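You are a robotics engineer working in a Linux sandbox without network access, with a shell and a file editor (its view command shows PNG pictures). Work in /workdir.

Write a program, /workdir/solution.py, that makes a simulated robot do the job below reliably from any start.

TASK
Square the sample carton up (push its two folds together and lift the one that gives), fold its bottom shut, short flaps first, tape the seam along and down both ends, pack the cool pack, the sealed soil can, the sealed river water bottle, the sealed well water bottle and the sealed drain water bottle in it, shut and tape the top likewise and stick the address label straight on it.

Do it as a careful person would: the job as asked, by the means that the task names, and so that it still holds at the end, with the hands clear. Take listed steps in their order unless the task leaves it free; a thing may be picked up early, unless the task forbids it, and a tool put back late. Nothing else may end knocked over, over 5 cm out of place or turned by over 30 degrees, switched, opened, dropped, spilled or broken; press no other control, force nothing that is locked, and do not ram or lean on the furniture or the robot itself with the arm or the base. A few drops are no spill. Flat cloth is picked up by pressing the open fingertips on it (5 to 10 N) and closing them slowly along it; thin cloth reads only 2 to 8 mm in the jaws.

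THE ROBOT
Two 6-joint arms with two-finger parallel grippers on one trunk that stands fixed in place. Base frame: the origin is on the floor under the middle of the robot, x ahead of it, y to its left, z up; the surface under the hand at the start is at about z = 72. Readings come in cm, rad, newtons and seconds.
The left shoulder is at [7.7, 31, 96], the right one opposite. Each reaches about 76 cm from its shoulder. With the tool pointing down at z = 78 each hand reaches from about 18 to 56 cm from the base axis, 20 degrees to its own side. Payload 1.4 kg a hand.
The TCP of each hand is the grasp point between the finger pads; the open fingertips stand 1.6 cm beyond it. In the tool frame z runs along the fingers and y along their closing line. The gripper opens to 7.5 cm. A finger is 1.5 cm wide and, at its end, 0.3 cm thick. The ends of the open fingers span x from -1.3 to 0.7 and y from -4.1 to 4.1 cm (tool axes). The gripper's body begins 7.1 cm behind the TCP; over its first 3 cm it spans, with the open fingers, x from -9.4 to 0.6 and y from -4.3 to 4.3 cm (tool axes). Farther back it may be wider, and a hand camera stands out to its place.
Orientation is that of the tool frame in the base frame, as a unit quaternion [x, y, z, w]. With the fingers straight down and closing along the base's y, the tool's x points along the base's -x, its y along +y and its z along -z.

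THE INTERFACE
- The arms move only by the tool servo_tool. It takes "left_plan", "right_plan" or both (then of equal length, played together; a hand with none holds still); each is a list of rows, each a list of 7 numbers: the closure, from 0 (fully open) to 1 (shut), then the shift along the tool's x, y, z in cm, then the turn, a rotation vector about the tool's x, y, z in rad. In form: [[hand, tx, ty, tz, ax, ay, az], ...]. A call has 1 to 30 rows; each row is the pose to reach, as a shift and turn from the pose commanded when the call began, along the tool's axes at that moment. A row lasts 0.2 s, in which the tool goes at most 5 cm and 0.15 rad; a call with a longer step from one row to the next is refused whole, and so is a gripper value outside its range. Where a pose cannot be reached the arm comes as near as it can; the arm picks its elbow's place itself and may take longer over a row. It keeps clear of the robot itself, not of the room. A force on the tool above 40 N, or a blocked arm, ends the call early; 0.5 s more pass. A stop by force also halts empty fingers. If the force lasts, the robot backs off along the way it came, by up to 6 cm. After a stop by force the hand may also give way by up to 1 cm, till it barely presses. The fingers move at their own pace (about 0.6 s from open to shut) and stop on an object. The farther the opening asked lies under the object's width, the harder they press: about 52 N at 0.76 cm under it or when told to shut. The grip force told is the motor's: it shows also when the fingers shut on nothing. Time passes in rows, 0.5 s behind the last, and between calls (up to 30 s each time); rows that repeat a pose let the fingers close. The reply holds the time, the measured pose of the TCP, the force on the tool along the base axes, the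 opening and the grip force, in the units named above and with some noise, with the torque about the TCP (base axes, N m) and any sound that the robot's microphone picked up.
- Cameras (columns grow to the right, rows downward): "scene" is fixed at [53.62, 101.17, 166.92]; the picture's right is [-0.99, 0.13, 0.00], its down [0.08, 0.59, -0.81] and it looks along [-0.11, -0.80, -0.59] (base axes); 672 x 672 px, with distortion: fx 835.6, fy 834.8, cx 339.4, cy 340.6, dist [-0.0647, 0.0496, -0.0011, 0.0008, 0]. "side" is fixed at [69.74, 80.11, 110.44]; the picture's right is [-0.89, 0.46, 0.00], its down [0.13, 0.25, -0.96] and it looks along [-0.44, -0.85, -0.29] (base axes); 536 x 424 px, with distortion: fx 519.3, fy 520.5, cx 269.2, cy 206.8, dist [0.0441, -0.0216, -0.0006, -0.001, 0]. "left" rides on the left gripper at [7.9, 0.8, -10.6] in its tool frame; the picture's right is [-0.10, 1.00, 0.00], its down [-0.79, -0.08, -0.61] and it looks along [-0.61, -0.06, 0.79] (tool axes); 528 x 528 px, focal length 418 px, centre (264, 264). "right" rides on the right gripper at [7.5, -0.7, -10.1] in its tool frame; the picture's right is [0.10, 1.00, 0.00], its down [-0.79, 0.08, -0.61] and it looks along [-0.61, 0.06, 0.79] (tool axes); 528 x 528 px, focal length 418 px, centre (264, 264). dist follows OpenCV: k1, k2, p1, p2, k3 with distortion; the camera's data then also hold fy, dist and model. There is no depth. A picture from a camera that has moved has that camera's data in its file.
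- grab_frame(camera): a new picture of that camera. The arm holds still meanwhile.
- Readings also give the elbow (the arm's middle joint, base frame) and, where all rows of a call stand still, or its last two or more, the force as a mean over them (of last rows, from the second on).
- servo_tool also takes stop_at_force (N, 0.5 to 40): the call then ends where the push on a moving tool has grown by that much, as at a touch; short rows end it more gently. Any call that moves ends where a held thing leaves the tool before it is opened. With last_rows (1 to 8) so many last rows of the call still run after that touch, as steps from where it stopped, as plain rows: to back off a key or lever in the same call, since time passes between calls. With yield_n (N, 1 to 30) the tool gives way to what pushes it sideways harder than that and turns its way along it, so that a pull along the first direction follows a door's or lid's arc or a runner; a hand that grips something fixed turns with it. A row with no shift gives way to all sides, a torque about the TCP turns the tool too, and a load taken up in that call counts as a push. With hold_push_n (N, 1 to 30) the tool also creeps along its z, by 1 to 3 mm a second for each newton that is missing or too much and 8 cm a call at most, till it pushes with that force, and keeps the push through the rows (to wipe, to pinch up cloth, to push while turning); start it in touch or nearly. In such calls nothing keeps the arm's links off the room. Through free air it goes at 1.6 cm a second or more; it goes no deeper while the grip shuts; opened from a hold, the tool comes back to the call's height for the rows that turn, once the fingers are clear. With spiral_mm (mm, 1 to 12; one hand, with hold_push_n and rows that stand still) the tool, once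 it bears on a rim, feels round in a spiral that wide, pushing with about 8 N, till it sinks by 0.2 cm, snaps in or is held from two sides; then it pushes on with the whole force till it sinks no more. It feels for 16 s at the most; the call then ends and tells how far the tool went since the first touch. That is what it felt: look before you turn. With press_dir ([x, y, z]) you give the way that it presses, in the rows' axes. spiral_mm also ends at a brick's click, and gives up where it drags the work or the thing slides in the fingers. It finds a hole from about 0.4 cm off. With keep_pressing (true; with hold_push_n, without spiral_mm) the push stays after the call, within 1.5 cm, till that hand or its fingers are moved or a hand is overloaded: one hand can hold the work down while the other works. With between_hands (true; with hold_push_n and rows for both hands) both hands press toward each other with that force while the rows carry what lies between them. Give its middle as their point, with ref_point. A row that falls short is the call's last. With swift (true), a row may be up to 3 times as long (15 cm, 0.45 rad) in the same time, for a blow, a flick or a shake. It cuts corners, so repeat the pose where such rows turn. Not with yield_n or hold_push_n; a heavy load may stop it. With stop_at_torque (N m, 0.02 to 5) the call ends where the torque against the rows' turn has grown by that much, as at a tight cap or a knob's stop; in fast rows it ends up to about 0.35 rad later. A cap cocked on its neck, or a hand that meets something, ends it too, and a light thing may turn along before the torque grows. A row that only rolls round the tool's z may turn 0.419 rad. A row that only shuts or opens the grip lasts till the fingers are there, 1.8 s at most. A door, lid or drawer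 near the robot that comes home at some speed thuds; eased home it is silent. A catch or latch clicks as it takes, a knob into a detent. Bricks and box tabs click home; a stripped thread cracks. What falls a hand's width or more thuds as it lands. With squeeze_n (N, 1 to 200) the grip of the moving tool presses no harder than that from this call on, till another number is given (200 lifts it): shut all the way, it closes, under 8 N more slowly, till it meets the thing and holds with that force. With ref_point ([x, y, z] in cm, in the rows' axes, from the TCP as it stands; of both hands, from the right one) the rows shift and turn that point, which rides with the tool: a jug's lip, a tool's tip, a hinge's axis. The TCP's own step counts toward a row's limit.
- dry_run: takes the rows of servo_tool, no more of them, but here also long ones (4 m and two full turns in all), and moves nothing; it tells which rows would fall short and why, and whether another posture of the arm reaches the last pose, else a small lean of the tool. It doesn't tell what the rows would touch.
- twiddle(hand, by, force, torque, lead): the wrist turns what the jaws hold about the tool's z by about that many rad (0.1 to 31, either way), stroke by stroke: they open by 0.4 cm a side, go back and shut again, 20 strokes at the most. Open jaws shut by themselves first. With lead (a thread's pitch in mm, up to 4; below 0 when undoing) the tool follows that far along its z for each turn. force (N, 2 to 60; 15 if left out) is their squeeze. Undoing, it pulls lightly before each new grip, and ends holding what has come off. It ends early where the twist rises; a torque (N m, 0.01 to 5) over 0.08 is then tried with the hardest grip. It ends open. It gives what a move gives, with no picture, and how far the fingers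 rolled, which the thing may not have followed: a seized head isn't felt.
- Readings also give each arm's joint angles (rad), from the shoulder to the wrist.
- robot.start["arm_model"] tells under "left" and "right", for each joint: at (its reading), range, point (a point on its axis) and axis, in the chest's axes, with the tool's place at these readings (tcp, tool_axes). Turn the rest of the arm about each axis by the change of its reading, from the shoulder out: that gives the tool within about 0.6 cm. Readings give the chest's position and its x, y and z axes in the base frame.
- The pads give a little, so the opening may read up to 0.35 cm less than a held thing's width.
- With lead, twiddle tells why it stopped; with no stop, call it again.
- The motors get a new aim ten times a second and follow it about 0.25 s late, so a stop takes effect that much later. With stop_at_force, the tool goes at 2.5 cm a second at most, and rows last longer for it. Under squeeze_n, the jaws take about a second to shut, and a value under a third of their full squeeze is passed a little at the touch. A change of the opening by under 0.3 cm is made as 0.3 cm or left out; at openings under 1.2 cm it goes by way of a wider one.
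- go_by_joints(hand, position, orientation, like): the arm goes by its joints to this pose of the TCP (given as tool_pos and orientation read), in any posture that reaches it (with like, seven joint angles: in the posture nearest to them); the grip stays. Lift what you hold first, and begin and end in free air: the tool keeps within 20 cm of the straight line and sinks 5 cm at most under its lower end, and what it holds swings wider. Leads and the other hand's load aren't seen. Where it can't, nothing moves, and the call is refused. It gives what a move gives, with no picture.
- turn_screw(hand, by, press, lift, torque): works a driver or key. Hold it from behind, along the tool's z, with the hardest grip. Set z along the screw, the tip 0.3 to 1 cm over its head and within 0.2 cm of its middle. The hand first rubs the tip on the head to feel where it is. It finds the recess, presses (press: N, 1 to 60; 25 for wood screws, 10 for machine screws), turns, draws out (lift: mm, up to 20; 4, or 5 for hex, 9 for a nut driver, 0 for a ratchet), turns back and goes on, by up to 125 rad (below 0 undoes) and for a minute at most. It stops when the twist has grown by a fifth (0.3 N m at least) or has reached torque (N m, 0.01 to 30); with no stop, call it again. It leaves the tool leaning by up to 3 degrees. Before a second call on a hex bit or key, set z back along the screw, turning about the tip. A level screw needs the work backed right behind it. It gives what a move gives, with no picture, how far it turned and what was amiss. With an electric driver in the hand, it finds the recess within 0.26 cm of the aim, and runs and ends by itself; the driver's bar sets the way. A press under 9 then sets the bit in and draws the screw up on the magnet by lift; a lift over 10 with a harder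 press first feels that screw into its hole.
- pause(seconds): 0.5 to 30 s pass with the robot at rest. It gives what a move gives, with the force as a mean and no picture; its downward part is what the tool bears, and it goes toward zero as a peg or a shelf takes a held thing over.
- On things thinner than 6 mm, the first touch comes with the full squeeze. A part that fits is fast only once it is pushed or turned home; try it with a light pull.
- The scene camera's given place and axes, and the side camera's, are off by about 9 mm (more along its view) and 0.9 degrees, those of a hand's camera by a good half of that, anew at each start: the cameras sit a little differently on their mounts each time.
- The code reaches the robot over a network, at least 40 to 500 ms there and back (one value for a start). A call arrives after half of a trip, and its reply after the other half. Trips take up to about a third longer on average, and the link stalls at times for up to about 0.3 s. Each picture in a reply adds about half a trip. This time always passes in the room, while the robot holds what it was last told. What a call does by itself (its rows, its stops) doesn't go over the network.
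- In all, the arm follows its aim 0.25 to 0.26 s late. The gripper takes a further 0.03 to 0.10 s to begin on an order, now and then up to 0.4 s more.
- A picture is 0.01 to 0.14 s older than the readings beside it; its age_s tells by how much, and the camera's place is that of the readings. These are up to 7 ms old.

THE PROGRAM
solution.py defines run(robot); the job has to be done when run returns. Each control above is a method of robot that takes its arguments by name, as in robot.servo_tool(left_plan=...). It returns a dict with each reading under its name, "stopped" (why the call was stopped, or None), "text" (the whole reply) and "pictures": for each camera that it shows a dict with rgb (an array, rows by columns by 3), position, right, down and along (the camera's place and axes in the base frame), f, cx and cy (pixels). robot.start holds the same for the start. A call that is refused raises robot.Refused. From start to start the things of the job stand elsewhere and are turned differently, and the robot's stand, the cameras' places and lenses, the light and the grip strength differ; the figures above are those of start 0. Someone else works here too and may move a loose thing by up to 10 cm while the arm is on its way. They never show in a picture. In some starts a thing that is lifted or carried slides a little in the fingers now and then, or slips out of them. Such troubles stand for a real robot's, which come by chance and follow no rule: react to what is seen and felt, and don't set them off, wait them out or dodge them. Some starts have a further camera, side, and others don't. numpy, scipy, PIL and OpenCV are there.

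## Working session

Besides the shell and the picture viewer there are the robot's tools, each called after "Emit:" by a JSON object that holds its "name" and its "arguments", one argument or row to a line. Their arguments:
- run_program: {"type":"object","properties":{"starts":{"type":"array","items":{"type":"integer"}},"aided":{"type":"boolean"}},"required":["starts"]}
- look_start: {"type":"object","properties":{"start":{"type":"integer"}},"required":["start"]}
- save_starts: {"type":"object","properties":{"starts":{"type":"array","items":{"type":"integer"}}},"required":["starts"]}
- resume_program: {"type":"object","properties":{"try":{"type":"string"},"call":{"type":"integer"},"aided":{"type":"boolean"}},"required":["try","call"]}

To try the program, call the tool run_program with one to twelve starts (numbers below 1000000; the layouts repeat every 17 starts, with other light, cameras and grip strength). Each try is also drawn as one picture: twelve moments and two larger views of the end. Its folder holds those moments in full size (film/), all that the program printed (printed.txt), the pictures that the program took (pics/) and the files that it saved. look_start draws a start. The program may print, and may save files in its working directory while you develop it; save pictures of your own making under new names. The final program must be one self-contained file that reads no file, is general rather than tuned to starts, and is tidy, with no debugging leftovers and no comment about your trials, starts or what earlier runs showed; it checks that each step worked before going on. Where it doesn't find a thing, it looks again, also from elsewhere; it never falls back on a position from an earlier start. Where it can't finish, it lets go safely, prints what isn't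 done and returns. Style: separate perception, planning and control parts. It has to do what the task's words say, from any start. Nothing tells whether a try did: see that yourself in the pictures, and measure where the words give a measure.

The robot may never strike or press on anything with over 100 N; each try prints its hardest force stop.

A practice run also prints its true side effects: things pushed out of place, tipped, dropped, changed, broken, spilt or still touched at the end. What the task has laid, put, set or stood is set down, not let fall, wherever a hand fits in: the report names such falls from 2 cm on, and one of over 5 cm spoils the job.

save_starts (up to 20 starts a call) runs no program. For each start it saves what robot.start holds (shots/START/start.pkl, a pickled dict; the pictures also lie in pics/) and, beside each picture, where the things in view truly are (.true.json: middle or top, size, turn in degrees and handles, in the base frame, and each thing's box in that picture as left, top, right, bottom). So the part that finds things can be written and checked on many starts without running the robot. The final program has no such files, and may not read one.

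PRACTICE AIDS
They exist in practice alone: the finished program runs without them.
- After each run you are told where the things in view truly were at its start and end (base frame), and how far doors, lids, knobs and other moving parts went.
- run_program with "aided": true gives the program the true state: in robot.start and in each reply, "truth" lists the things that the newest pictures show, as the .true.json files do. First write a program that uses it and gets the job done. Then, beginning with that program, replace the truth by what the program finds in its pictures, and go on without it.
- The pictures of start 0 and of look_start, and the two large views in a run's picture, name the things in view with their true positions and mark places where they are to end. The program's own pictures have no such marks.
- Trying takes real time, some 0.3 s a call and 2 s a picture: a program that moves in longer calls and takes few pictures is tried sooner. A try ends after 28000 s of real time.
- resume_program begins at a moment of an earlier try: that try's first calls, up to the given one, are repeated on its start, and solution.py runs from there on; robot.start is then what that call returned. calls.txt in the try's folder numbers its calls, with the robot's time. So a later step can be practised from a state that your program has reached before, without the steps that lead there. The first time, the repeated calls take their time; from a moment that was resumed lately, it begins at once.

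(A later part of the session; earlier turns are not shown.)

```bash
cd /workdir; cat src/f_motions.py; cat src/e_planning.py
```

```text
# ---- the hands' motions

HOME = Place()
PAD = np.array([0.0, 0.0, 0.8])          # between the pads, near the fingertips


class Motion:
    """A step of one hand. way(subject, *style) gives its targets; the styles come best first."""

    def __init__(self, hand, way, *choices):
        self.hand, self.way, self.styles = hand, way, list(itertools.product(*choices))

    def rate(self, arm, subject, solids, frames=(HOME,), work=(), **conditions):
        """For each frame by which the subject may be moved: the best style and the room along its way."""
        ways = [self.way(subject, *style) for style in self.styles]
        pos, rot, gap = (np.array([[getattr(target, part) for target in way] for way in ways])
                         for part in ('pos', 'rot', 'gap'))
        rooms = np.tile(1.5 + room_at_work(pos, rot, gap, work).min(-1) if work else np.full(len(ways), 9.0),
                        (len(frames), 1))
        fit = rooms[0] > min(1.5, rooms.max() - 0.5)
        origins = np.array([frame.origin for frame in frames])[:, None, None]
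        axes = np.array([frame.rot for frame in frames])[:, None, None]
        for batch in np.array_split(np.arange(len(frames)), min(len(frames), 1 + len(frames) * pos.size // 30000)):
            poses = origins[batch] + apply(axes[batch], pos[fit] - HOME.origin), axes[batch] @ rot[fit]
            cells = np.ix_(batch, fit)
            rooms[cells] = np.minimum(rooms[cells], ease(arm, *poses, gap[fit], solids, **conditions).min(-1))
        best = (np.minimum(rooms, 3) - 0.4 * np.linspace(0, 1, len(ways)) - 99 * ~fit).argmax(-1)
        return [self.styles[index] for index in best], rooms[np.arange(len(frames)), best]

    def sweep(self, subject, style):
        """The spheres of the hand along its way."""
        centres = np.vstack([hand_spheres(target.pos, target.rot, target.gap) for target in self.way(subject, *style)])
        return np.c_[centres, np.resize(HAND[:, 3], len(centres))]


def finger(side, gap):
    """The end of one open finger, in the tool frame."""
    return TIP + side * gap / 2 * Y


# Squaring up. The subject is the flat carton's place.

def stop_fold(flat, dip, head):
    return [Target.tip(flat.at(FLAT_ENDS[0] + u, 0, height), flat.aim(head, dip, head / 2 - 90), 0)
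            for u, height in ((-2.4, 4), (-1.6, 0))]


def fold_arc(flat, angle, radius):
    return flat.at(HALF_LENGTH + radius * cos(angle), 0, radius * sin(angle))


def prising(flat, angle, rot):
    """The fingertips on the lifted fold, pushing it toward the other fold as hard as the creases need."""
    point = fold_arc(flat, angle, 15.9) + 0.4 * Z
    force = np.interp(angle, (10, 22, 38, 60, 110), (16, 13, 10, 6.5, 4))
    return Target.tip(point, rot).pushing(force * unit(flat.at(FLAT_ENDS[0]) - point))


def lift_fold(flat, dip, head):
    points = [flat.at(FLAT_ENDS[1] + 2, 0, height) for height in (4, 0)]
    points += [fold_arc(flat, angle, 15.8) for angle in (0, 55, 110)] + [fold_arc(flat, 40, 21)]
    return [Target.tip(point, flat.aim(180 - head, dip, 90 - head / 2), 0) for point in points]


STOP_FOLD = Motion(LEFT, stop_fold, (46, 52), (15, 0, 30, 42))
LIFT_FOLD = Motion(RIGHT, lift_fold, (46, 52), (15, 0, 30, 42))

# Standing up. The fingers fork the upper wall's flap, the lower one lifts it, then both pinch it.

FORK_DEPTH = 3.8


def raised_flap(box, tilt, dip, skew, roll):
    """The hand at the flap while the tube is tipped up about its far end."""
    rise, reach = 2 * HALF_WIDTH * sin(box.shear), 2 * FLAT_SIDE - FORK_DEPTH
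    point = box.place.at(1.4 * HALF_WIDTH * cos(box.shear), FLAT_SIDE - reach * cos(tilt) + rise * sin(tilt),
                         reach * sin(tilt) + rise * cos(tilt))
    gap = 0.9 + 1.15 * FORK_DEPTH * sin(max(0, dip - tilt))
    rot = turn(box.place.u, -dip) @ box.place.aim(90 + skew, 0, roll)
    return Target.tip(point, rot, gap, finger(-np.sign(roll), gap))


def fork_flap(box, dip, skew, roll):
    hooked = raised_flap(box, 0, dip, skew, roll)
    under = hooked.opened(hooked.gap + 2.2).shifted(-0.5 * Z)
    outside = under.shifted(-(FORK_DEPTH + 2) * box.place.v)
    return [outside.raised(7), outside, under] + [raised_flap(box, tilt, max(dip, tilt), skew, roll)
                                                  for tilt in (0, 12, 24, 36, 48)]


def lying_like(box):
    """The lying tube that would become this standing one if it were tipped up on the spot."""
    foot = box.place.world(-HALF_WIDTH * heading(box.shear))
    return Box(Place(*foot[:2], box.place.yaw).moved(v=-FLAT_SIDE), box.shear, lying=True)


def carry_stages(lying, standing):
    """The tube's places and tilts while it is brought, still leaning, to where it shall stand."""
    goal = lying_like(standing).place
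    return [(lying.at(lying.place.toward(goal, share).moved(v=-back)), tilt)
            for share, back, tilt in ((0, 0, 48), (0.2, 2, 48), (0.5, 2, 58), (0.8, 1, 70), (1, 0, 78))]


def carry_tube(lying, standing, skew, roll):
    return [raised_flap(box, tilt, tilt, skew, roll).opened(0) for box, tilt in carry_stages(lying, standing)]


FORK_STYLES = (35, 48, 60), (0, 25, -25), (90, -90)
FORK_FLAP = {hand: Motion(hand, fork_flap, *FORK_STYLES) for hand in HANDS}

# Folding. The subject is the standing box.

END = {LEFT: LEFT_END, RIGHT: RIGHT_END}
OUTWARD = {LEFT: -1, RIGHT: 1}


def pinch_end(box, hand):
    """A short flap between the fingers. The two hands stand askew, so that a push squares the tube."""
    place, sign = box.place, OUTWARD[hand]
    point = place.at(sign * HALF_LENGTH, 0, box.top + 5.4) + (2 * sign - 1) * heading(place.yaw + box.shear)
    return Target.tip(point, place.aim(box.shear, 52), 0)


def in_fork(box, angle):
    """The left hand's outer finger on its short flap, whose edge stays between the fingers, and the way to push."""
    point, push = box.on_flap(LEFT_END, angle, 6.1, 3, 0.2)
    gap, tilt = np.interp(angle, (10, 22, 34, 46), (0, 2.5, 3.5, 3.8)), np.interp(angle, (22, 70), (0, 15))
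    return Target.tip(point, turn(box.place.v, -tilt) @ box.place.aim(90, 53), gap, finger(1, gap)), push


def on_short_flap(box, hand, angle, head, roll, radius=6.2):
    """The shut fingertips on a short flap, and the way to push."""
    point, push = box.on_flap(END[hand], angle, radius, proud=0.5)
    rot = box.place.aim(END[hand] + 180 - OUTWARD[hand] * head, np.interp(angle, (0, 90, 110), (48, 66, 72)), roll)
    return Target.tip(point, rot, 0), push


def fold_short(hand):
    return lambda box, head, roll: [on_short_flap(box, hand, angle, head, roll)[0] for angle in (-20, 45, 108)]


def back_wall(hand):
    def way(box, head, dip, roll):
        sign = OUTWARD[hand]
        rot = box.place.aim(END[hand] + 180 - sign * head, dip, roll)
        return [Target.tip(box.place.at(sign * (HALF_LENGTH + off), 0, box.top - 2.2 + up), rot, 0)
                for off, up in ((4, 2), (0.5, 0))]
    return way


FOLD_SHORT = {hand: Motion(hand, fold_short(hand), (0, 20, 40, 55, 70), (0, 30, -30, 60, -60)) for hand in HANDS}
BACK_WALL = {hand: Motion(hand, back_wall(hand), (0, 25, 50, 70), (28, 40, 55), (0, 60, -60)) for hand in HANDS}

SKI = np.array([-4.95, 0, -1.2])         # the middle of the fingers' slanted edge


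def ski(box, head, lean):
    """The fingers' slanted edge comes down across both short flaps."""
    rot = turn(box.place.u, lean) @ box.place.aim(head, 90 + 31.6)
    return [Target.tip(box.place.at(0, -2.6, box.top + height), rot, 0, SKI) for height in (10, -0.7)]


def on_long_flap(box, side, angle, dip=10, inward=2.5):
    """The hand that pinches a long flap at its left end and turns with it."""
    sign = 1 if side == FAR_SIDE else -1
    point = box.on_flap(side, angle, 5.8, sign * (HALF_LENGTH - 0.35 - inward))[0]
    return Target.tip(point, turn(box.place.u, sign * angle) @ box.place.aim(0, dip), 0)


def roll_long(side):
    return lambda box, dip: [on_long_flap(box, side, 0, dip, -3).opened(4.5)] + [
        on_long_flap(box, side, angle, dip) for angle in (0, 40, 75 if box.on_flaps else 60)]


def over_long_flap(box, side, angle, u, rot, gap=0.0):
    point, push = box.on_flap(side, angle, 5.9, -u if side == FAR_SIDE else u, 0.5)
    return Target.tip(point, rot, gap, finger(1, gap)), push


def shut_long(side, u):
    return lambda box, head, dip: [over_long_flap(box, side, angle, u, box.place.aim(head, dip))[0]
                                   for angle in (15, 90)]


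SKI_ON = Motion(RIGHT, ski, (0, 180), (0, 8, 15))
ROLL_LONG = {side: Motion(LEFT, roll_long(side), (12, 20, 28)) for side in (FAR_SIDE, NEAR_SIDE)}
SHUT_LONG = {LEFT: Motion(LEFT, shut_long(FAR_SIDE, -5), (0,), (35, 45)),
             RIGHT: Motion(RIGHT, shut_long(NEAR_SIDE, 1), (135, 110, 90), (45, 60))}



def reach_in(box):
    """The farthest poses for packing."""
    return [Target.tip(box.place.at(u, 0, height + lift), box.place.aim(0, dip), 5)
            for u, height, dip in ((0, 1, 90), (-9.2, 6.8, 100)) for lift in (0, 19)]


REACH_IN = Motion(RIGHT, reach_in)

# Taping, from the right end to the left.

GUN_GRIP = Target([-5.2, -1.7, -0.6], aim(0, 75, 180), 4.4)         # in the gun's frame
HANDLE_WIDTH, HEAD_WIDTH = 2.2, 3.9
GUN_HOLDS = [Target(GUN_GRIP.pos, aim(head, dip, roll), HANDLE_WIDTH + 2.2)       # for sliding it on the table
             for dip in (90, 75, 60) for head in (0, 180) for roll in (0, 180)] + [
    Target.tip(ROLLER + 0.73 * heading(117) + 0.8 * Z, aim(27, dip, roll), HEAD_WIDTH + 2.2)
    for dip in (80, 70, 60) for roll in (0, 180)]
TAPE_DOWN, START_LEAN, END_LEAN, CUT_LEAN = 5.0, 10, 55, 34
END_U = HALF_LENGTH + BOARD / 2
ROLLER_U = END_U + ROLLER_RADIUS
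HANDOVER_U = 3.5                         # from here on the tape holds the flaps


def in_hand(grip, points):
    return (points - grip.pos) @ grip.rot


HELD_ROLLER = in_hand(GUN_GRIP, ROLLER)
HELD_GUN = Load(4.0, in_hand(GUN_GRIP, 2.5 * X), np.c_[in_hand(GUN_GRIP, GUN_SPHERES[:, :3]), GUN_SPHERES[:, 3]])


def on_gun(place, hold):
    return Target(place.world(hold.pos + GUN_MID * Z), place.rot @ hold.rot, hold.gap)


def roller_at(box, u, height, force=ZERO, lean=None):
    """The hand when the roller's middle is here, over the seam; the handle leans the way it goes."""
    lean = np.interp(u, (-END_U + 2, HANDOVER_U), (END_LEAN, START_LEAN)) if lean is None else lean
    axes = box.place.rot @ np.array([sin(lean) * X - cos(lean) * Z, cos(lean) * X + sin(lean) * Z, -Y]).T
    target = Target.tip(box.place.at(u, 0, box.top + height), axes @ GUN_GRIP.rot, 0, HELD_ROLLER)
    return target.pushing(box.place.rot @ force, at=HELD_ROLLER)


def tape_seam(box):
    return [roller_at(box, *stop) for stop in (
        (ROLLER_U + 3, -TAPE_DOWN), (ROLLER_U, 4), (HANDOVER_U, 1), (-4, 1), (-ROLLER_U, 2), (-ROLLER_U - 1, -TAPE_DOWN),
        (-ROLLER_U - 3, -TAPE_DOWN, ZERO, CUT_LEAN))]


def taping_spheres(arm, box):
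    """The right arm and the gun on their way beyond the handover."""
    way = tape_seam(box)[2:]
    pos, rot = np.array([target.pos for target in way]), np.array([target.rot for target in way])
    gun = pos[:, None] + HELD_GUN.spheres[:, :3] @ np.swapaxes(rot, -1, -2)
    centres = np.concatenate([arm.spheres(arm.solve(pos, rot)[0], HANDLE_WIDTH), gun], 1)
    return centres.reshape(-1, 3), np.tile(np.r_[RADII, HELD_GUN.spheres[:, 3]], len(way))


def pin_down(box, u, head, dip, roll):
    return [Target.tip(box.place.at(u, 6.2, box.top + height), box.place.aim(head, dip, roll), 0) for height in (4, 0)]


TAPE_SEAM = Motion(RIGHT, tape_seam)
PIN_DOWN = Motion(LEFT, pin_down, (-2, -5), (-35, -20, -50), (35, 26), (0, -40, 40))

# Turning over, between two fingertips on the left wall and one on the right wall.

DRIVE_GAP = 5.5


def drive(axis, twist, dip):
    """The left hand at a point of the left wall, turned about the box's length."""
    return Target.tip(axis.at(-HALF_LENGTH - 0.5), turn(axis.u, twist) @ axis.aim(0, dip), DRIVE_GAP)


def drive_turn(box, dip, middle):
    return [drive(box.place, middle + twist, dip).raised(height)
            for twist, height in ((-45, 8.3), (45, 6.5), (0, 15.5))]


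def pivot(box, head, dip, roll):
    rot = box.place.aim(180 - head, dip, roll)
    return [Target.tip(box.place.at(HALF_LENGTH + off, 0, height), rot, 0)
            for off, height in ((3, 12), (0.5, 6.5), (0.5, 15.5))]


DRIVE = Motion(LEFT, drive_turn, (25, 30, 35), (0, 10, -10))
PIVOT = Motion(RIGHT, pivot, (20, 35, 50, 65), (30, 45, 55), (0, 30, 60, 90))
# =====================================================================================================
# Planning
# =====================================================================================================

PARKED = np.array([-0.6, 0.0, 1.35, 1.1, 1.57, 0.0])
RANDOM = np.random.default_rng(1)
PAST_TIP = np.flatnonzero(FROM_TIP > 2.4)                           # spheres that must never touch the work
TAPER = np.clip(FROM_TIP / 10, 0.3, 1)[PAST_TIP]                    # near the tips less room will do
JOINT_SWEEP = np.array([45, 45, 38, 24, 18, 10.0])                  # cm that the hand goes for one rad


class World:
    """Everything on the table, as last seen."""

    def __init__(self):
        self.table = self.gun_home = None
        self.leaflet, self.feeder, self.gun, self.carton = Leaflet(), make_feeder(), make_gun(), make_flat_carton()
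        self.bottles = [make_bottle(f'{water} water bottle', colour)
                        for water, colour in (('river', BLUE), ('well', GREEN), ('drain', RED))]
        self.items, self.packed = [make_cool_pack(), make_can()] + self.bottles, []

    def things(self):
        return [self.leaflet, self.feeder, self.gun, self.carton] + self.items

    def fixtures(self):
        """The obstacles that have to stay where they are."""
        return self.solids(self.carton, *self.items)

    def solids(self, *without):
        """All obstacles but these things. Until the leaflet is found, all space at its height is one."""
        if self.leaflet.place is None:
            return [Solid([60, 0, TABLE_Z], [200, 200, Leaflet.HEIGHT + 1])]
        return self.table.surroundings() + [solid for thing in self.things() if thing.place is not None
                                            and thing not in without for solid in thing.solids()]


def room_left(arm, q, gap, solids, other=None, held=()):
    """How much room (cm) an arm has in these postures; only the fingertips may touch the table.

    `other` holds the other arm's spheres, `held` those of a load in the tool frame.
    """
    spheres = arm.spheres(q, gap)
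    room = [trunk_clearance(spheres) - 1.5, clearance(spheres, RADII, solids),
            ((spheres[..., PAST_TIP, 2] - RADII[PAST_TIP] - TABLE_Z) / TAPER).min(-1)]
    if other is not None:
        room.append(separation(spheres, RADII, *other))
    if len(held):
        pos, rot = arm.pose(q)
        load = pos[..., None, :] + held[:, :3] @ np.swapaxes(rot, -1, -2)
        links = slice(len(HAND) + 4, None)
        room += [clearance(load, held[:, 3], [*solids, *TRUNK, *SHOULDERS]),
                 (load[..., 2] - held[:, 3] - TABLE_Z).min(-1),
                 separation(load, held[:, 3], spheres[..., links, :], RADII[links])]
        if other is not None:
            room.append(separation(load, held[:, 3], *other))
    return np.min(room, 0)


def room_at_work(pos, rot, gap, work):
    """How much room a hand has at solids that only its fingertips may touch."""
    own = PAST_TIP < len(HAND)
    spheres, radii = hand_spheres(pos, rot, gap)[..., PAST_TIP[own], :], RADII[PAST_TIP[own]]
    return np.min([((solid.distance(spheres) - radii) / TAPER[own]).min(-1) for solid in work], 0)


def ease(arm, pos, rot, gap, solids, **conditions):
    """Like room_left, for poses of the tool; nearness to the joints' limits counts as lack of room."""
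    q, leeway = arm.solve(pos, rot)
    room, gap = np.array(20 * leeway), np.broadcast_to(gap, leeway.shape).ravel()
    able = np.flatnonzero(leeway > 0)
    for batch in np.array_split(able, 1 + len(able) // 800) if len(able) else ():
        room.flat[batch] = np.minimum(room.flat[batch],
                                      room_left(arm, q.reshape(-1, 6)[batch], gap[batch], solids, **conditions))
    return room


def plan_route(arm, start, goal, room, wanted=3.0):
    """Postures from start to goal between which `room` (a function of postures) stays ample."""
    ends = np.array([start, goal])
    end_room = np.minimum(room(ends), wanted) - 0.4

    def slack(q):
        away = (np.abs(q[..., None, :] - ends) * JOINT_SWEEP).max(-1)
        outward = arm.chain(q)[0][..., 4, :] - arm.base
        radial = (outward * heading(np.degrees(arm.sign * q[..., 0]))).sum(-1)
        return np.minimum(room(q) - np.minimum(wanted, (end_room + 0.1 * away).min(-1)), radial - 5)

    def free(a, b):
        line = np.linspace(a, b, 3 + int(norm((b - a) * JOINT_SWEEP) / 1.5))
        return slack(line[::6]).min() > 0 and slack(line).min() > 0

    if free(start, goal):
        return [start, goal]
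    nodes = [ends]
    for pos, rot in zip(*arm.pose(ends)):
        shifts = grid((0, 4, 9, 16), (0, 4, 9, 16))[1:] @ [Z, -rot[:, 2]]
        q, leeway = arm.solve(pos + shifts, rot)
        nodes.append(q[leeway > 0.02])
    for spread in (0.15, 0.3, 0.6):
        nodes.append(start + RANDOM.uniform(-0.2, 1.2, (90, 1)) * (goal - start) + RANDOM.normal(0, spread, (90, 6))
                     - spread * np.array([0, 0.8, 0.3, 0, 0, 0]))
    nodes = np.vstack(nodes)
    nodes = nodes[((slack(nodes) > 0) & (arm.leeway(nodes) > 0.05)) | (np.arange(len(nodes)) < 2)]
    cost, checked = norm((nodes[:, None] - nodes) * JOINT_SWEEP) + 6, set()
    cost[0, 1] = cost[1, 0] = np.inf
    for _ in range(700):
        before = dijkstra(cost, indices=1, return_predecessors=True)[1]
        if before[0] < 0:
            break
        route = [0]
        while route[-1] != 1:
            route.append(before[route[-1]])
        for a, b in zip(route, route[1:]):
            if (a, b) not in checked and not free(nodes[a], nodes[b]):
                cost[a, b] = cost[b, a] = np.inf
                break
            checked.add((a, b))
        else:
            return list(nodes[route])
    if wanted > 1.6:
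        return plan_route(arm, start, goal, room, wanted / 2)
    raise Setback('no free way for the arm')


# ---- views

def in_sight(eyes, points, solids):
    """Whether no solid stands between each eye (n, 3) and each point (m, 3)."""
    shares = np.linspace(0.05, 0.9, 18)[:, None]
    lines = eyes[:, None, None] + shares * (points[:, None] - eyes[:, None, None])
    return clearance(lines, 0.0, [*solids, *TRUNK, *SHOULDERS]) > 0.6


def image_points(arm, mount, q, points):
    """Where points (m, 3) fall in a hand's camera: x / z, y / z and z, for each posture."""
    pos, rot = arm.pose(q)
    seen = (points - (pos + rot @ mount[0])[:, None]) @ (rot @ mount[1])
    return np.concatenate([seen[..., :2] / np.maximum(seen[..., 2:], 1), seen[..., 2:]], -1)


def sample_views(arm, mount, points, distances, solids, other, count=3000, lowest=35):
    """Free postures whose camera looks at one of the points, and which of the points each one sees."""
    rise = np.degrees(np.arcsin(RANDOM.uniform(sin(lowest), 1, count)))
    axes = aim(RANDOM.uniform(0, 360, count), rise, RANDOM.uniform(0, 360, count))
    eye = RANDOM.choice(points, count) - RANDOM.uniform(*distances, (count, 1)) * axes[..., 2]
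    rot = axes @ spin(0, -0.22) @ mount[1].T
    pos = eye - rot @ mount[0]
    free = ease(arm, pos, rot, FULL_GAP, solids, other=other) > 3.5
    q = arm.solve(pos[free], rot[free])[0]
    x, y, depth = np.moveaxis(image_points(arm, mount, q, points), -1, 0)
    framed = (depth > 10) & (np.abs(x) < 0.54) & (y > -0.54) & (y < np.where(np.abs(x) < 0.17, 0.2, -0.15))
    return q, framed, eye[free]


def calibration_views(arm, mount, landmarks, solids, other, count):
    """Postures whose views of the landmarks tell the most about the joints' offsets."""
    q, seen, eyes = sample_views(arm, mount, landmarks, (22, 48), solids, other)
    seen &= in_sight(eyes, landmarks, solids)
    base = image_points(arm, mount, q, landmarks)
    changes = [image_points(arm, mount, q + step, landmarks) for step in np.diag(OFFSET_SPREAD)]
    changes += [image_points(arm, mount, q, landmarks + shift) for shift in (X, Y)]
    slopes = (np.stack(changes, -1) - base[..., None])[:, :, :2] * (300 * seen[..., None, None])
    news, known, chosen = np.einsum('nmia,nmib->nab', slopes, slopes), np.eye(8), []
    for _ in range(min(count, len(q))):
        best = np.trace(np.linalg.inv(known + news)[:, :6, :6] * np.outer(*[OFFSET_SPREAD * JOINT_SWEEP] * 2),
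                        axis1=1, axis2=2).argmin()
        chosen.append(q[best])
        known, news[best] = known + news[best], 0
    return sorted(chosen, key=lambda posture: posture[5])
```

```bash
cd /workdir; cat src/c_control.py src/j_worker.py
```

```text
# =====================================================================================================
# Control
# =====================================================================================================

CREEP = 0.25                             # cm in a row: slow enough to touch hard things gently


class Stopped(Setback):
    """The robot ended a move early."""


class Load:
    """What a hand holds: its weight, its centre and covering spheres, in the tool frame."""

    def __init__(self, weight=0.0, centre=ZERO, spheres=np.zeros((0, 4))):
        self.weight, self.centre, self.spheres = weight, centre, spheres

    def wrench(self, rot):
        force = self.weight * Z + 0 * rot[..., 0]
        return np.concatenate([force, np.cross(rot @ self.centre / 100, force)], -1)


class Hands:
    """Moves both hands to true poses, allowing for the arms' offsets, softness and friction."""

    ROW_SHIFT, ROW_TURN, CALL_ROWS = 4.5, 0.14, 30

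    def __init__(self, robot):
        self.robot, self.reading = robot, robot.start
        self.arms = {hand: Arm(hand) for hand in HANDS}
        self.loads = {hand: Load() for hand in HANDS}
        self.drag = {hand: np.zeros(6) for hand in HANDS}       # -1..1: which way each joint last moved
        self.droop = {hand: np.zeros(6) for hand in HANDS}      # how far the joints rest off their command
        self.command = {hand: self.read_pose(hand) for hand in HANDS}
        self.targets = {hand: Target(*self.command[hand], FULL_GAP) for hand in HANDS}
        self.sounds = ''

    def call(self, name, **arguments):
        try:
            reply = getattr(self.robot, name)(**arguments)
        except self.robot.Refused as refusal:
            raise Setback(f'{name} was refused: {refusal}') from None
        if 'left_tool_pos' in reply:
            self.reading = reply
        self.sounds += reply['text']
        return reply

    # ---- readings

    def read_pose(self, hand):
        rot = Rotation.from_quat(self.reading[hand + '_orientation']).as_matrix()
        return np.array(self.reading[hand + '_tool_pos'], float), rot

    def read_joints(self, hand):
        return self.arms[hand].solve(*self.read_pose(hand))[0]

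    def wrench(self, hand):
        target = self.targets[hand]
        return target.wrench + self.loads[hand].wrench(target.rot)

    def joints(self, hand):
        q = self.read_joints(hand)
        return q + self.arms[hand].bending(q, self.wrench(hand), self.drag[hand])

    def pose(self, hand):
        """Where the hand truly is."""
        return Target(*self.arms[hand].pose(self.joints(hand)), self.gap(hand))

    def gap(self, hand):
        return float(self.reading[hand + '_finger_gap'])

    def lag(self, hand, offset=TIP):
        """How far a point of the tool has stayed off its target."""
        return self.pose(hand).point(offset) - self.targets[hand].point(offset)

    def spheres(self, hand):
        """Centres and radii that cover an arm and its load."""
        pose, held = self.pose(hand), self.loads[hand].spheres
        centres = self.arms[hand].spheres(self.joints(hand), self.gap(hand))
        return np.vstack([centres, pose.pos + held[:, :3] @ pose.rot.T]), np.r_[RADII, held[:, 3]]

    def heard(self, word):
        return word in self.sounds

    # ---- moves

    def adopt(self, hand):
        """Take the present pose as the hand's target."""
        pose = self.pose(hand)
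        self.targets[hand] = Target(pose.pos, pose.rot, self.targets[hand].gap)

    def move(self, speed=2.0, turn_rate=7.0, ramp=1.0, rest=1, options=None, **ways):
        """Go straight through each hand's way points, the hands in step.

        speed, turn_rate and ramp bound the cm, degrees and newtons of change in one row.
        """
        ways = {hand: way if isinstance(way, list) else [way] for hand, way in ways.items()}
        now = {hand: self.targets[hand] for hand in ways}
        paths = {hand: [] for hand in ways}
        for index in range(max(map(len, ways.values()))):
            ahead, rows = {}, 1
            for hand, way in ways.items():
                a, b = now[hand], way[min(index, len(way) - 1)]
                ahead[hand] = b if b.gap is not None else b.opened(a.gap)
                rows = max(rows, norm(b.pos - a.pos) / speed, norm(b.wrench[:3] - a.wrench[:3]) / ramp,
                           math.degrees(norm(to_rotvec(a.rot.T @ b.rot))) / turn_rate)
            rows = math.ceil(rows - 1e-6)
            for hand in ways:
                paths[hand] += [now[hand].toward(ahead[hand], (row + 1) / rows) for row in range(rows)]
            now = ahead
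        self.play({hand: path + path[-1:] * rest for hand, path in paths.items()}, options)

    def follow(self, hand, postures, gap, pace=1.0):
        """Go through postures, straight in joint space."""
        arm, path, self.droop[hand] = self.arms[hand], [], np.zeros(6)
        for a, b in zip(postures, postures[1:]):
            line = arm.pose(np.linspace(a, b, 8))[0]
            rows = math.ceil(max(np.abs(b - a).max() / 0.11, norm(np.diff(line, axis=0)).sum() / 3.5, 1) / pace)
            path += [Target(*arm.pose(a + (b - a) * min(1, row / rows)), gap) for row in range(1, rows + 2)]
        self.play({hand: path + path[-1:]})

    def grip(self, hand, gap, rest=2, **options):
        self.play({hand: [self.targets[hand].opened(gap)] * (1 + rest)}, options)

    def relax(self, *hands):
        """Let the hands' push fade."""
        self.move(**{hand: self.targets[hand].slack() for hand in hands})

    def settle(self, *hands, within=0.5):
        """In free air: learn how far the joints rest off their targets and make up for it."""
        off = [hand for hand in hands if norm(self.lag(hand)) > within]
        for hand in off:
            target = self.targets[hand]
            error = self.arms[hand].solve(target.pos, target.rot)[0] - self.joints(hand)
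            self.droop[hand] = np.clip(self.droop[hand] + 0.6 * error, -0.03, 0.03)
        if off:
            self.move(**{hand: self.targets[hand] for hand in off})

    def skim(self, hand, start, way):
        """Go a level way in short steps, keeping the height closely, till something holds the hand back."""
        trim = 0.0
        for distance in np.arange(0, norm(way), 0.6):
            self.move(CREEP, **{hand: start.shifted(distance * unit(way) + trim * Z)})
            if self.lag(hand) @ unit(way) < -0.7:
                return
            trim -= 0.7 * (self.lag(hand)[2] + trim)
        raise Setback('nothing was felt')

    def commands(self, hand, path):
        """The poses to ask for so that the soft arm comes to the path's targets."""
        arm, path = self.arms[hand], [self.targets[hand]] + path
        rots = np.array([target.rot for target in path])
        q = arm.solve(np.array([target.pos for target in path]), rots)[0]
        wrench = np.array([target.wrench for target in path]) + self.loads[hand].wrench(rots)
        drags = [self.drag[hand]]
        for step in np.diff(q, axis=0):
            drags.append(np.clip(drags[-1] + step / math.radians(0.4), -1, 1))
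        self.drag[hand], drags = drags[-1], np.array(drags)
        q += arm.torques(q, wrench) / STIFFNESS + STICTION * drags + self.droop[hand] - arm.bending(q, wrench, drags)
        return list(zip(*arm.pose(np.clip(q[1:], JOINT_LOW + 0.01, JOINT_HIGH - 0.01))))

    def play(self, paths, options=None):
        """Send each hand's targets as rows; a row is split where its command would step too far."""
        wanted = {hand: self.commands(hand, path) for hand, path in paths.items()}
        now, rows = {hand: self.command[hand] for hand in paths}, []
        for index in range(len(next(iter(paths.values())))):
            steps = {hand: (wanted[hand][index][0] - pos, to_rotvec(rot.T @ wanted[hand][index][1]))
                     for hand, (pos, rot) in now.items()}
            parts = math.ceil(max(1, *(max(norm(shift) / self.ROW_SHIFT, norm(twist) / self.ROW_TURN)
                                       for shift, twist in steps.values())))
            for share in np.arange(1, parts + 1) / parts:
                rows.append({hand: (pos + share * steps[hand][0], rot @ from_rotvec(share * steps[hand][1]),
                                    paths[hand][index]) for hand, (pos, rot) in now.items()})
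            now = {hand: wanted[hand][index] for hand in paths}
        for first in range(0, len(rows), self.CALL_ROWS):
            self.send(rows[first:first + self.CALL_ROWS], options or {})

    def send(self, rows, options):
        plans = {}
        for hand in rows[0]:
            origin, axes = self.command[hand]
            plans[hand + '_plan'] = [
                [float(np.clip(1 - target.gap / FULL_GAP, 0, 1)), *((pos - origin) @ axes).tolist(),
                 *to_rotvec(axes.T @ rot).tolist()] for pos, rot, target in (row[hand] for row in rows)]
        reply = self.call('servo_tool', **plans, **options)
        for hand, (pos, rot, target) in rows[-1].items():
            self.command[hand], self.targets[hand] = (pos, rot), target
        trouble = reply['stopped'] or next((key for key in reply if 'out of reach' in key), None)
        if trouble:
            for hand in rows[-1]:
                self.command[hand] = self.read_pose(hand)
                self.adopt(hand)
            raise Stopped(trouble)


# =====================================================================================================
# The job
# =====================================================================================================

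OVERVIEWS = {LEFT: [((35, 42, 124), (45, 42)), ((42, 25, 124), (58, 18)), ((36, 14, 124), (38, -2))],
             RIGHT: [((20, -60, 117), (12, -54)), ((38, -38, 124), (45, -40)), ((34, -18, 122), (32, -18))]}


class Worker:
    """The robot with its senses and its map of the table: travelling, looking and finding."""

    def __init__(self, robot):
        self.hands = Hands(robot)
        self.eyes = Eyes(self.hands)
        self.world = World()
        self.arms = self.hands.arms

    # ---- travelling

    def travel(self, hand, goal, gap=None, without=()):
        """Take a hand round all obstacles to a target or a posture."""
        hands, arm = self.hands, self.arms[hand]
        if isinstance(goal, Target):
            gap = goal.gap
            goal, leeway = arm.solve(goal.pos, goal.rot)
            if leeway < 0:
                raise Setback('a pose is out of reach')
        now = hands.targets[hand]
        gap = now.gap if gap is None else gap
        solids, other, widest = self.world.solids(*without), hands.spheres(OTHER[hand]), max(gap, hands.gap(hand))
        route = plan_route(arm, arm.solve(now.pos, now.rot)[0], goal,
                           lambda q: room_left(arm, q, widest, solids, other=other, held=hands.loads[hand].spheres))
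        hands.follow(hand, route, gap, 0.6 if hands.loads[hand].weight else 1.0)

    def park(self, *hands):
        for hand in hands:
            if np.abs(self.hands.joints(hand) - PARKED).max() > 0.1:
                self.travel(hand, PARKED)

    def approach(self, **targets):
        """Bring hands to their targets; an arm that stands in the way is parked first."""
        for hand, target in targets.items():
            arm = self.arms[hand]
            there = arm.spheres(arm.solve(target.pos, target.rot)[0], target.gap)
            if separation(there, RADII, *self.hands.spheres(OTHER[hand])) < (8 if hand in list(targets)[:1] else 1):
                self.park(OTHER[hand])
            self.travel(hand, target)

    # ---- looking

    def overview(self, hand, eye, spot):
        """The easiest posture that puts a hand's camera at `eye`, looking at a spot on the table."""
        arm, (offset, tilt) = self.arms[hand], self.eyes.mount(hand)
        line = np.array([*spot, TABLE_Z]) - eye
        rot = aim(bearing(line), np.degrees(np.arcsin(-unit(line)[2])), np.arange(0, 360, 10)) @ spin(0, -0.1) @ tilt.T
        pos = eye - rot @ offset
        q = arm.solve(pos, rot)[0]
        return q[(np.minimum(ease(arm, pos, rot, FULL_GAP, []), 4) - 0.3 * np.abs(q[:, 5])).argmax()]

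    def look_at(self, hand, points, distances=(25, 38), without=(), unlike=()):
        """A picture from a viewpoint that shows as many of the points as may be, away from earlier ones."""
        arm, points = self.arms[hand], np.atleast_2d(points)
        q, seen, eyes = sample_views(arm, self.eyes.mount(hand), points.mean(0, keepdims=True), distances,
                                     self.world.solids(), self.hands.spheres(OTHER[hand]), 1500)
        if not len(q):
            return None
        x, y, _ = np.moveaxis(image_points(arm, self.eyes.mount(hand), q, points), -1, 0)
        seen = (np.abs(x) < 0.6) & (y > -0.6) & (y < np.where(np.abs(x) < 0.2, 0.3, -0.1))
        seen &= in_sight(eyes, points, self.world.solids(*without))
        score = (4 * seen.mean(1) + unit(eyes - points.mean(0))[:, 2]
                 - norm((q - self.hands.joints(hand)) * JOINT_SWEEP) / 80)
        for picture in unlike:
            score -= np.maximum(0, 1 - norm(eyes - picture.pos) / 20)
        self.travel(hand, q[score.argmax()], FULL_GAP)
        return self.eyes.take(hand)

    # ---- the first survey

    def survey(self):
        """Calibrate arms and cameras, and map the table."""
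        world, pictures = self.world, []
        for views in zip(OVERVIEWS[LEFT], OVERVIEWS[RIGHT]):
            for hand, view in zip(HANDS, views):
                self.hands.follow(hand, [self.hands.joints(hand), self.overview(hand, *view)], FULL_GAP)
                pictures.append(self.eyes.take(hand))
        pictures.append(self.eyes.take('scene'))
        singles = [Survey([picture], (40, 0), 65) for picture in pictures]
        for bottle in world.bottles:
            bottle.place = consensus(bottle, singles)
        world.carton.place = Survey(pictures, (35, -5), 65).search(world.carton, np.arange(-195, -14, 6))[0]
        landmarks = [thing for thing in (world.carton, *world.bottles) if thing.place is not None]
        sightings = self.sight_all(landmarks, pictures)
        calibrate(self.eyes, pictures, sightings)
        self.map_table(pictures)
        spots = np.vstack([world.carton.place.world(cuboid(FLAT_ENDS, (-FLAT_SIDE, FLAT_SIDE), (2,)))]
                          + [bottle.place.at(0, 0, 8.5) for bottle in world.bottles if bottle.place is not None])
        for hand in HANDS:
            self.park(OTHER[hand])
            for posture in calibration_views(self.arms[hand], self.eyes.mount(hand), spots, world.solids(),
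                                             self.hands.spheres(OTHER[hand]), 6):
                self.travel(hand, posture)
                pictures.append(self.eyes.take(hand))
                sightings += self.sight_all(landmarks, pictures[-1:])
        self.park(RIGHT)
        pictures.append(self.eyes.take('scene'))
        self.residual = calibrate(self.eyes, pictures, sightings + self.sight_all(landmarks, pictures[-1:]))
        for hand in HANDS:
            self.hands.adopt(hand)
        self.map_table(pictures)

    @staticmethod
    def sight_all(things, pictures):
        sightings = [(thing, picture, sight(thing, picture)) for thing in things for picture in pictures]
        return [sighting for sighting in sightings if sighting[2] is not None]

    def map_table(self, pictures):
        world, survey = self.world, Survey(pictures, (35, -5), 90)
        world.table = find_table(survey)
        facing = world.table.place.yaw - 90
        cells = np.dstack([survey.points, np.full(survey.points.shape[:2], TABLE_Z)])
        allowed = world.table.inset(cells) > 0
        turns = {world.leaflet: facing + np.arange(-12, 13, 4), world.carton: facing + np.arange(-90, 90, 5)}
        self.scores = {}
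        for thing in [world.leaflet, world.carton, world.feeder, world.gun, *world.bottles, *world.items[:2]]:
            place, score = survey.search(thing, turns.get(thing), allowed)
            thing.place, quality = measure(thing, place, pictures)
            self.scores[thing.name] = score, quality
            for solid in thing.solids():
                allowed &= solid.distance(cells) > 0

    # ---- finding things again

    def search_near(self, thing, pictures, turns=36):
        """Where the pictures show a thing that may have been shifted a little, and how clearly."""
        survey = Survey(pictures, thing.place.origin, 15 + thing.radius)
        cells = np.dstack([survey.points, np.full(survey.points.shape[:2], TABLE_Z)])
        allowed = norm(cells - thing.place.origin) < 15
        allowed &= clearance(cells[..., None, :] + Z / 2, 0.0, self.world.solids(thing, *self.world.items)) > 0
        return survey.search(thing, thing.place.yaw + np.arange(-turns, turns + 1, 4) if thing.period else None, allowed)

    def outline_points(self, thing):
        corners = np.vstack([solid.centre + (CORNERS * solid.half) @ solid.rot.T for solid in thing.solids()])
        return corners[corners[:, 2] > TABLE_Z + 0.5] + Z

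    def views_of(self, thing, distances, hands=HANDS):
        """More and more pictures of a thing: yields all that were taken so far."""
        pictures = [self.eyes.take('scene')]
        for hand in sorted(hands, key=lambda hand: norm(self.arms[hand].base - thing.place.origin)) * 2:
            picture = self.look_at(hand, self.outline_points(thing), distances, (thing,), pictures)
            if picture:
                pictures.append(picture)
                yield pictures

    def find(self, thing, hands=HANDS):
        """Measure a thing anew, from more viewpoints as long as it doesn't show clearly."""
        for pictures in self.views_of(thing, (20 + thing.radius / 2, 32 + thing.radius / 2), hands):
            place, score = self.search_near(thing, pictures)
            place, quality = measure(thing, place, pictures)
            self.scores[thing.name] = score, quality
            if score > 0.45 and quality > 0.35:
                thing.place = place
                return
        raise Setback(f'the {thing.name} is not to be seen')

    def confirm(self, thing, *hands):
        """From where the hands wait: make sure that a thing is still in its place, and measure it once more."""
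        pictures = [self.eyes.take(name) for name in ('scene', *hands)]
        place, score = self.search_near(thing, pictures, 12)
        self.scores[thing.name] = score, place.distance(thing.place)
        if place.distance(thing.place) > 2.2 or abs(wrap(place.yaw - thing.place.yaw)) > 7 and thing.period:
            raise Setback(f'the {thing.name} is not where it was')
        return measure(thing, thing.place, pictures, 0.5)[0]

    def find_box(self, shear=6, flaps=10, hands=HANDS):
        """Measure the opened carton anew; its shear and its flaps may have changed by about so much."""
        world = self.world
        for pictures in self.views_of(world.carton, (36, 50), hands):
            box, quality = locate_box(world.carton, pictures, [3, 3, 8, shear] + [flaps] * 4)
            self.scores['box'] = quality, len(pictures)
            if quality > 0.55:
                world.carton = box
                return box
        raise Setback('the carton is not to be seen as expected')

    def confirm_box(self, *hands, flaps=0):
        """From where the hands wait: make sure that the carton is still in its place."""
        box = self.world.carton
        seen, _ = locate_box(box, [self.eyes.take(name) for name in ('scene', *hands)], [3, 3, 6, 0] + [flaps] * 4)
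        self.scores['box'] = seen.numbers - box.numbers
        if seen.place.distance(box.place) > 1.8 or abs(seen.place.yaw - box.place.yaw) > 7:
            raise Setback('the carton is not where it was')
        return seen
```

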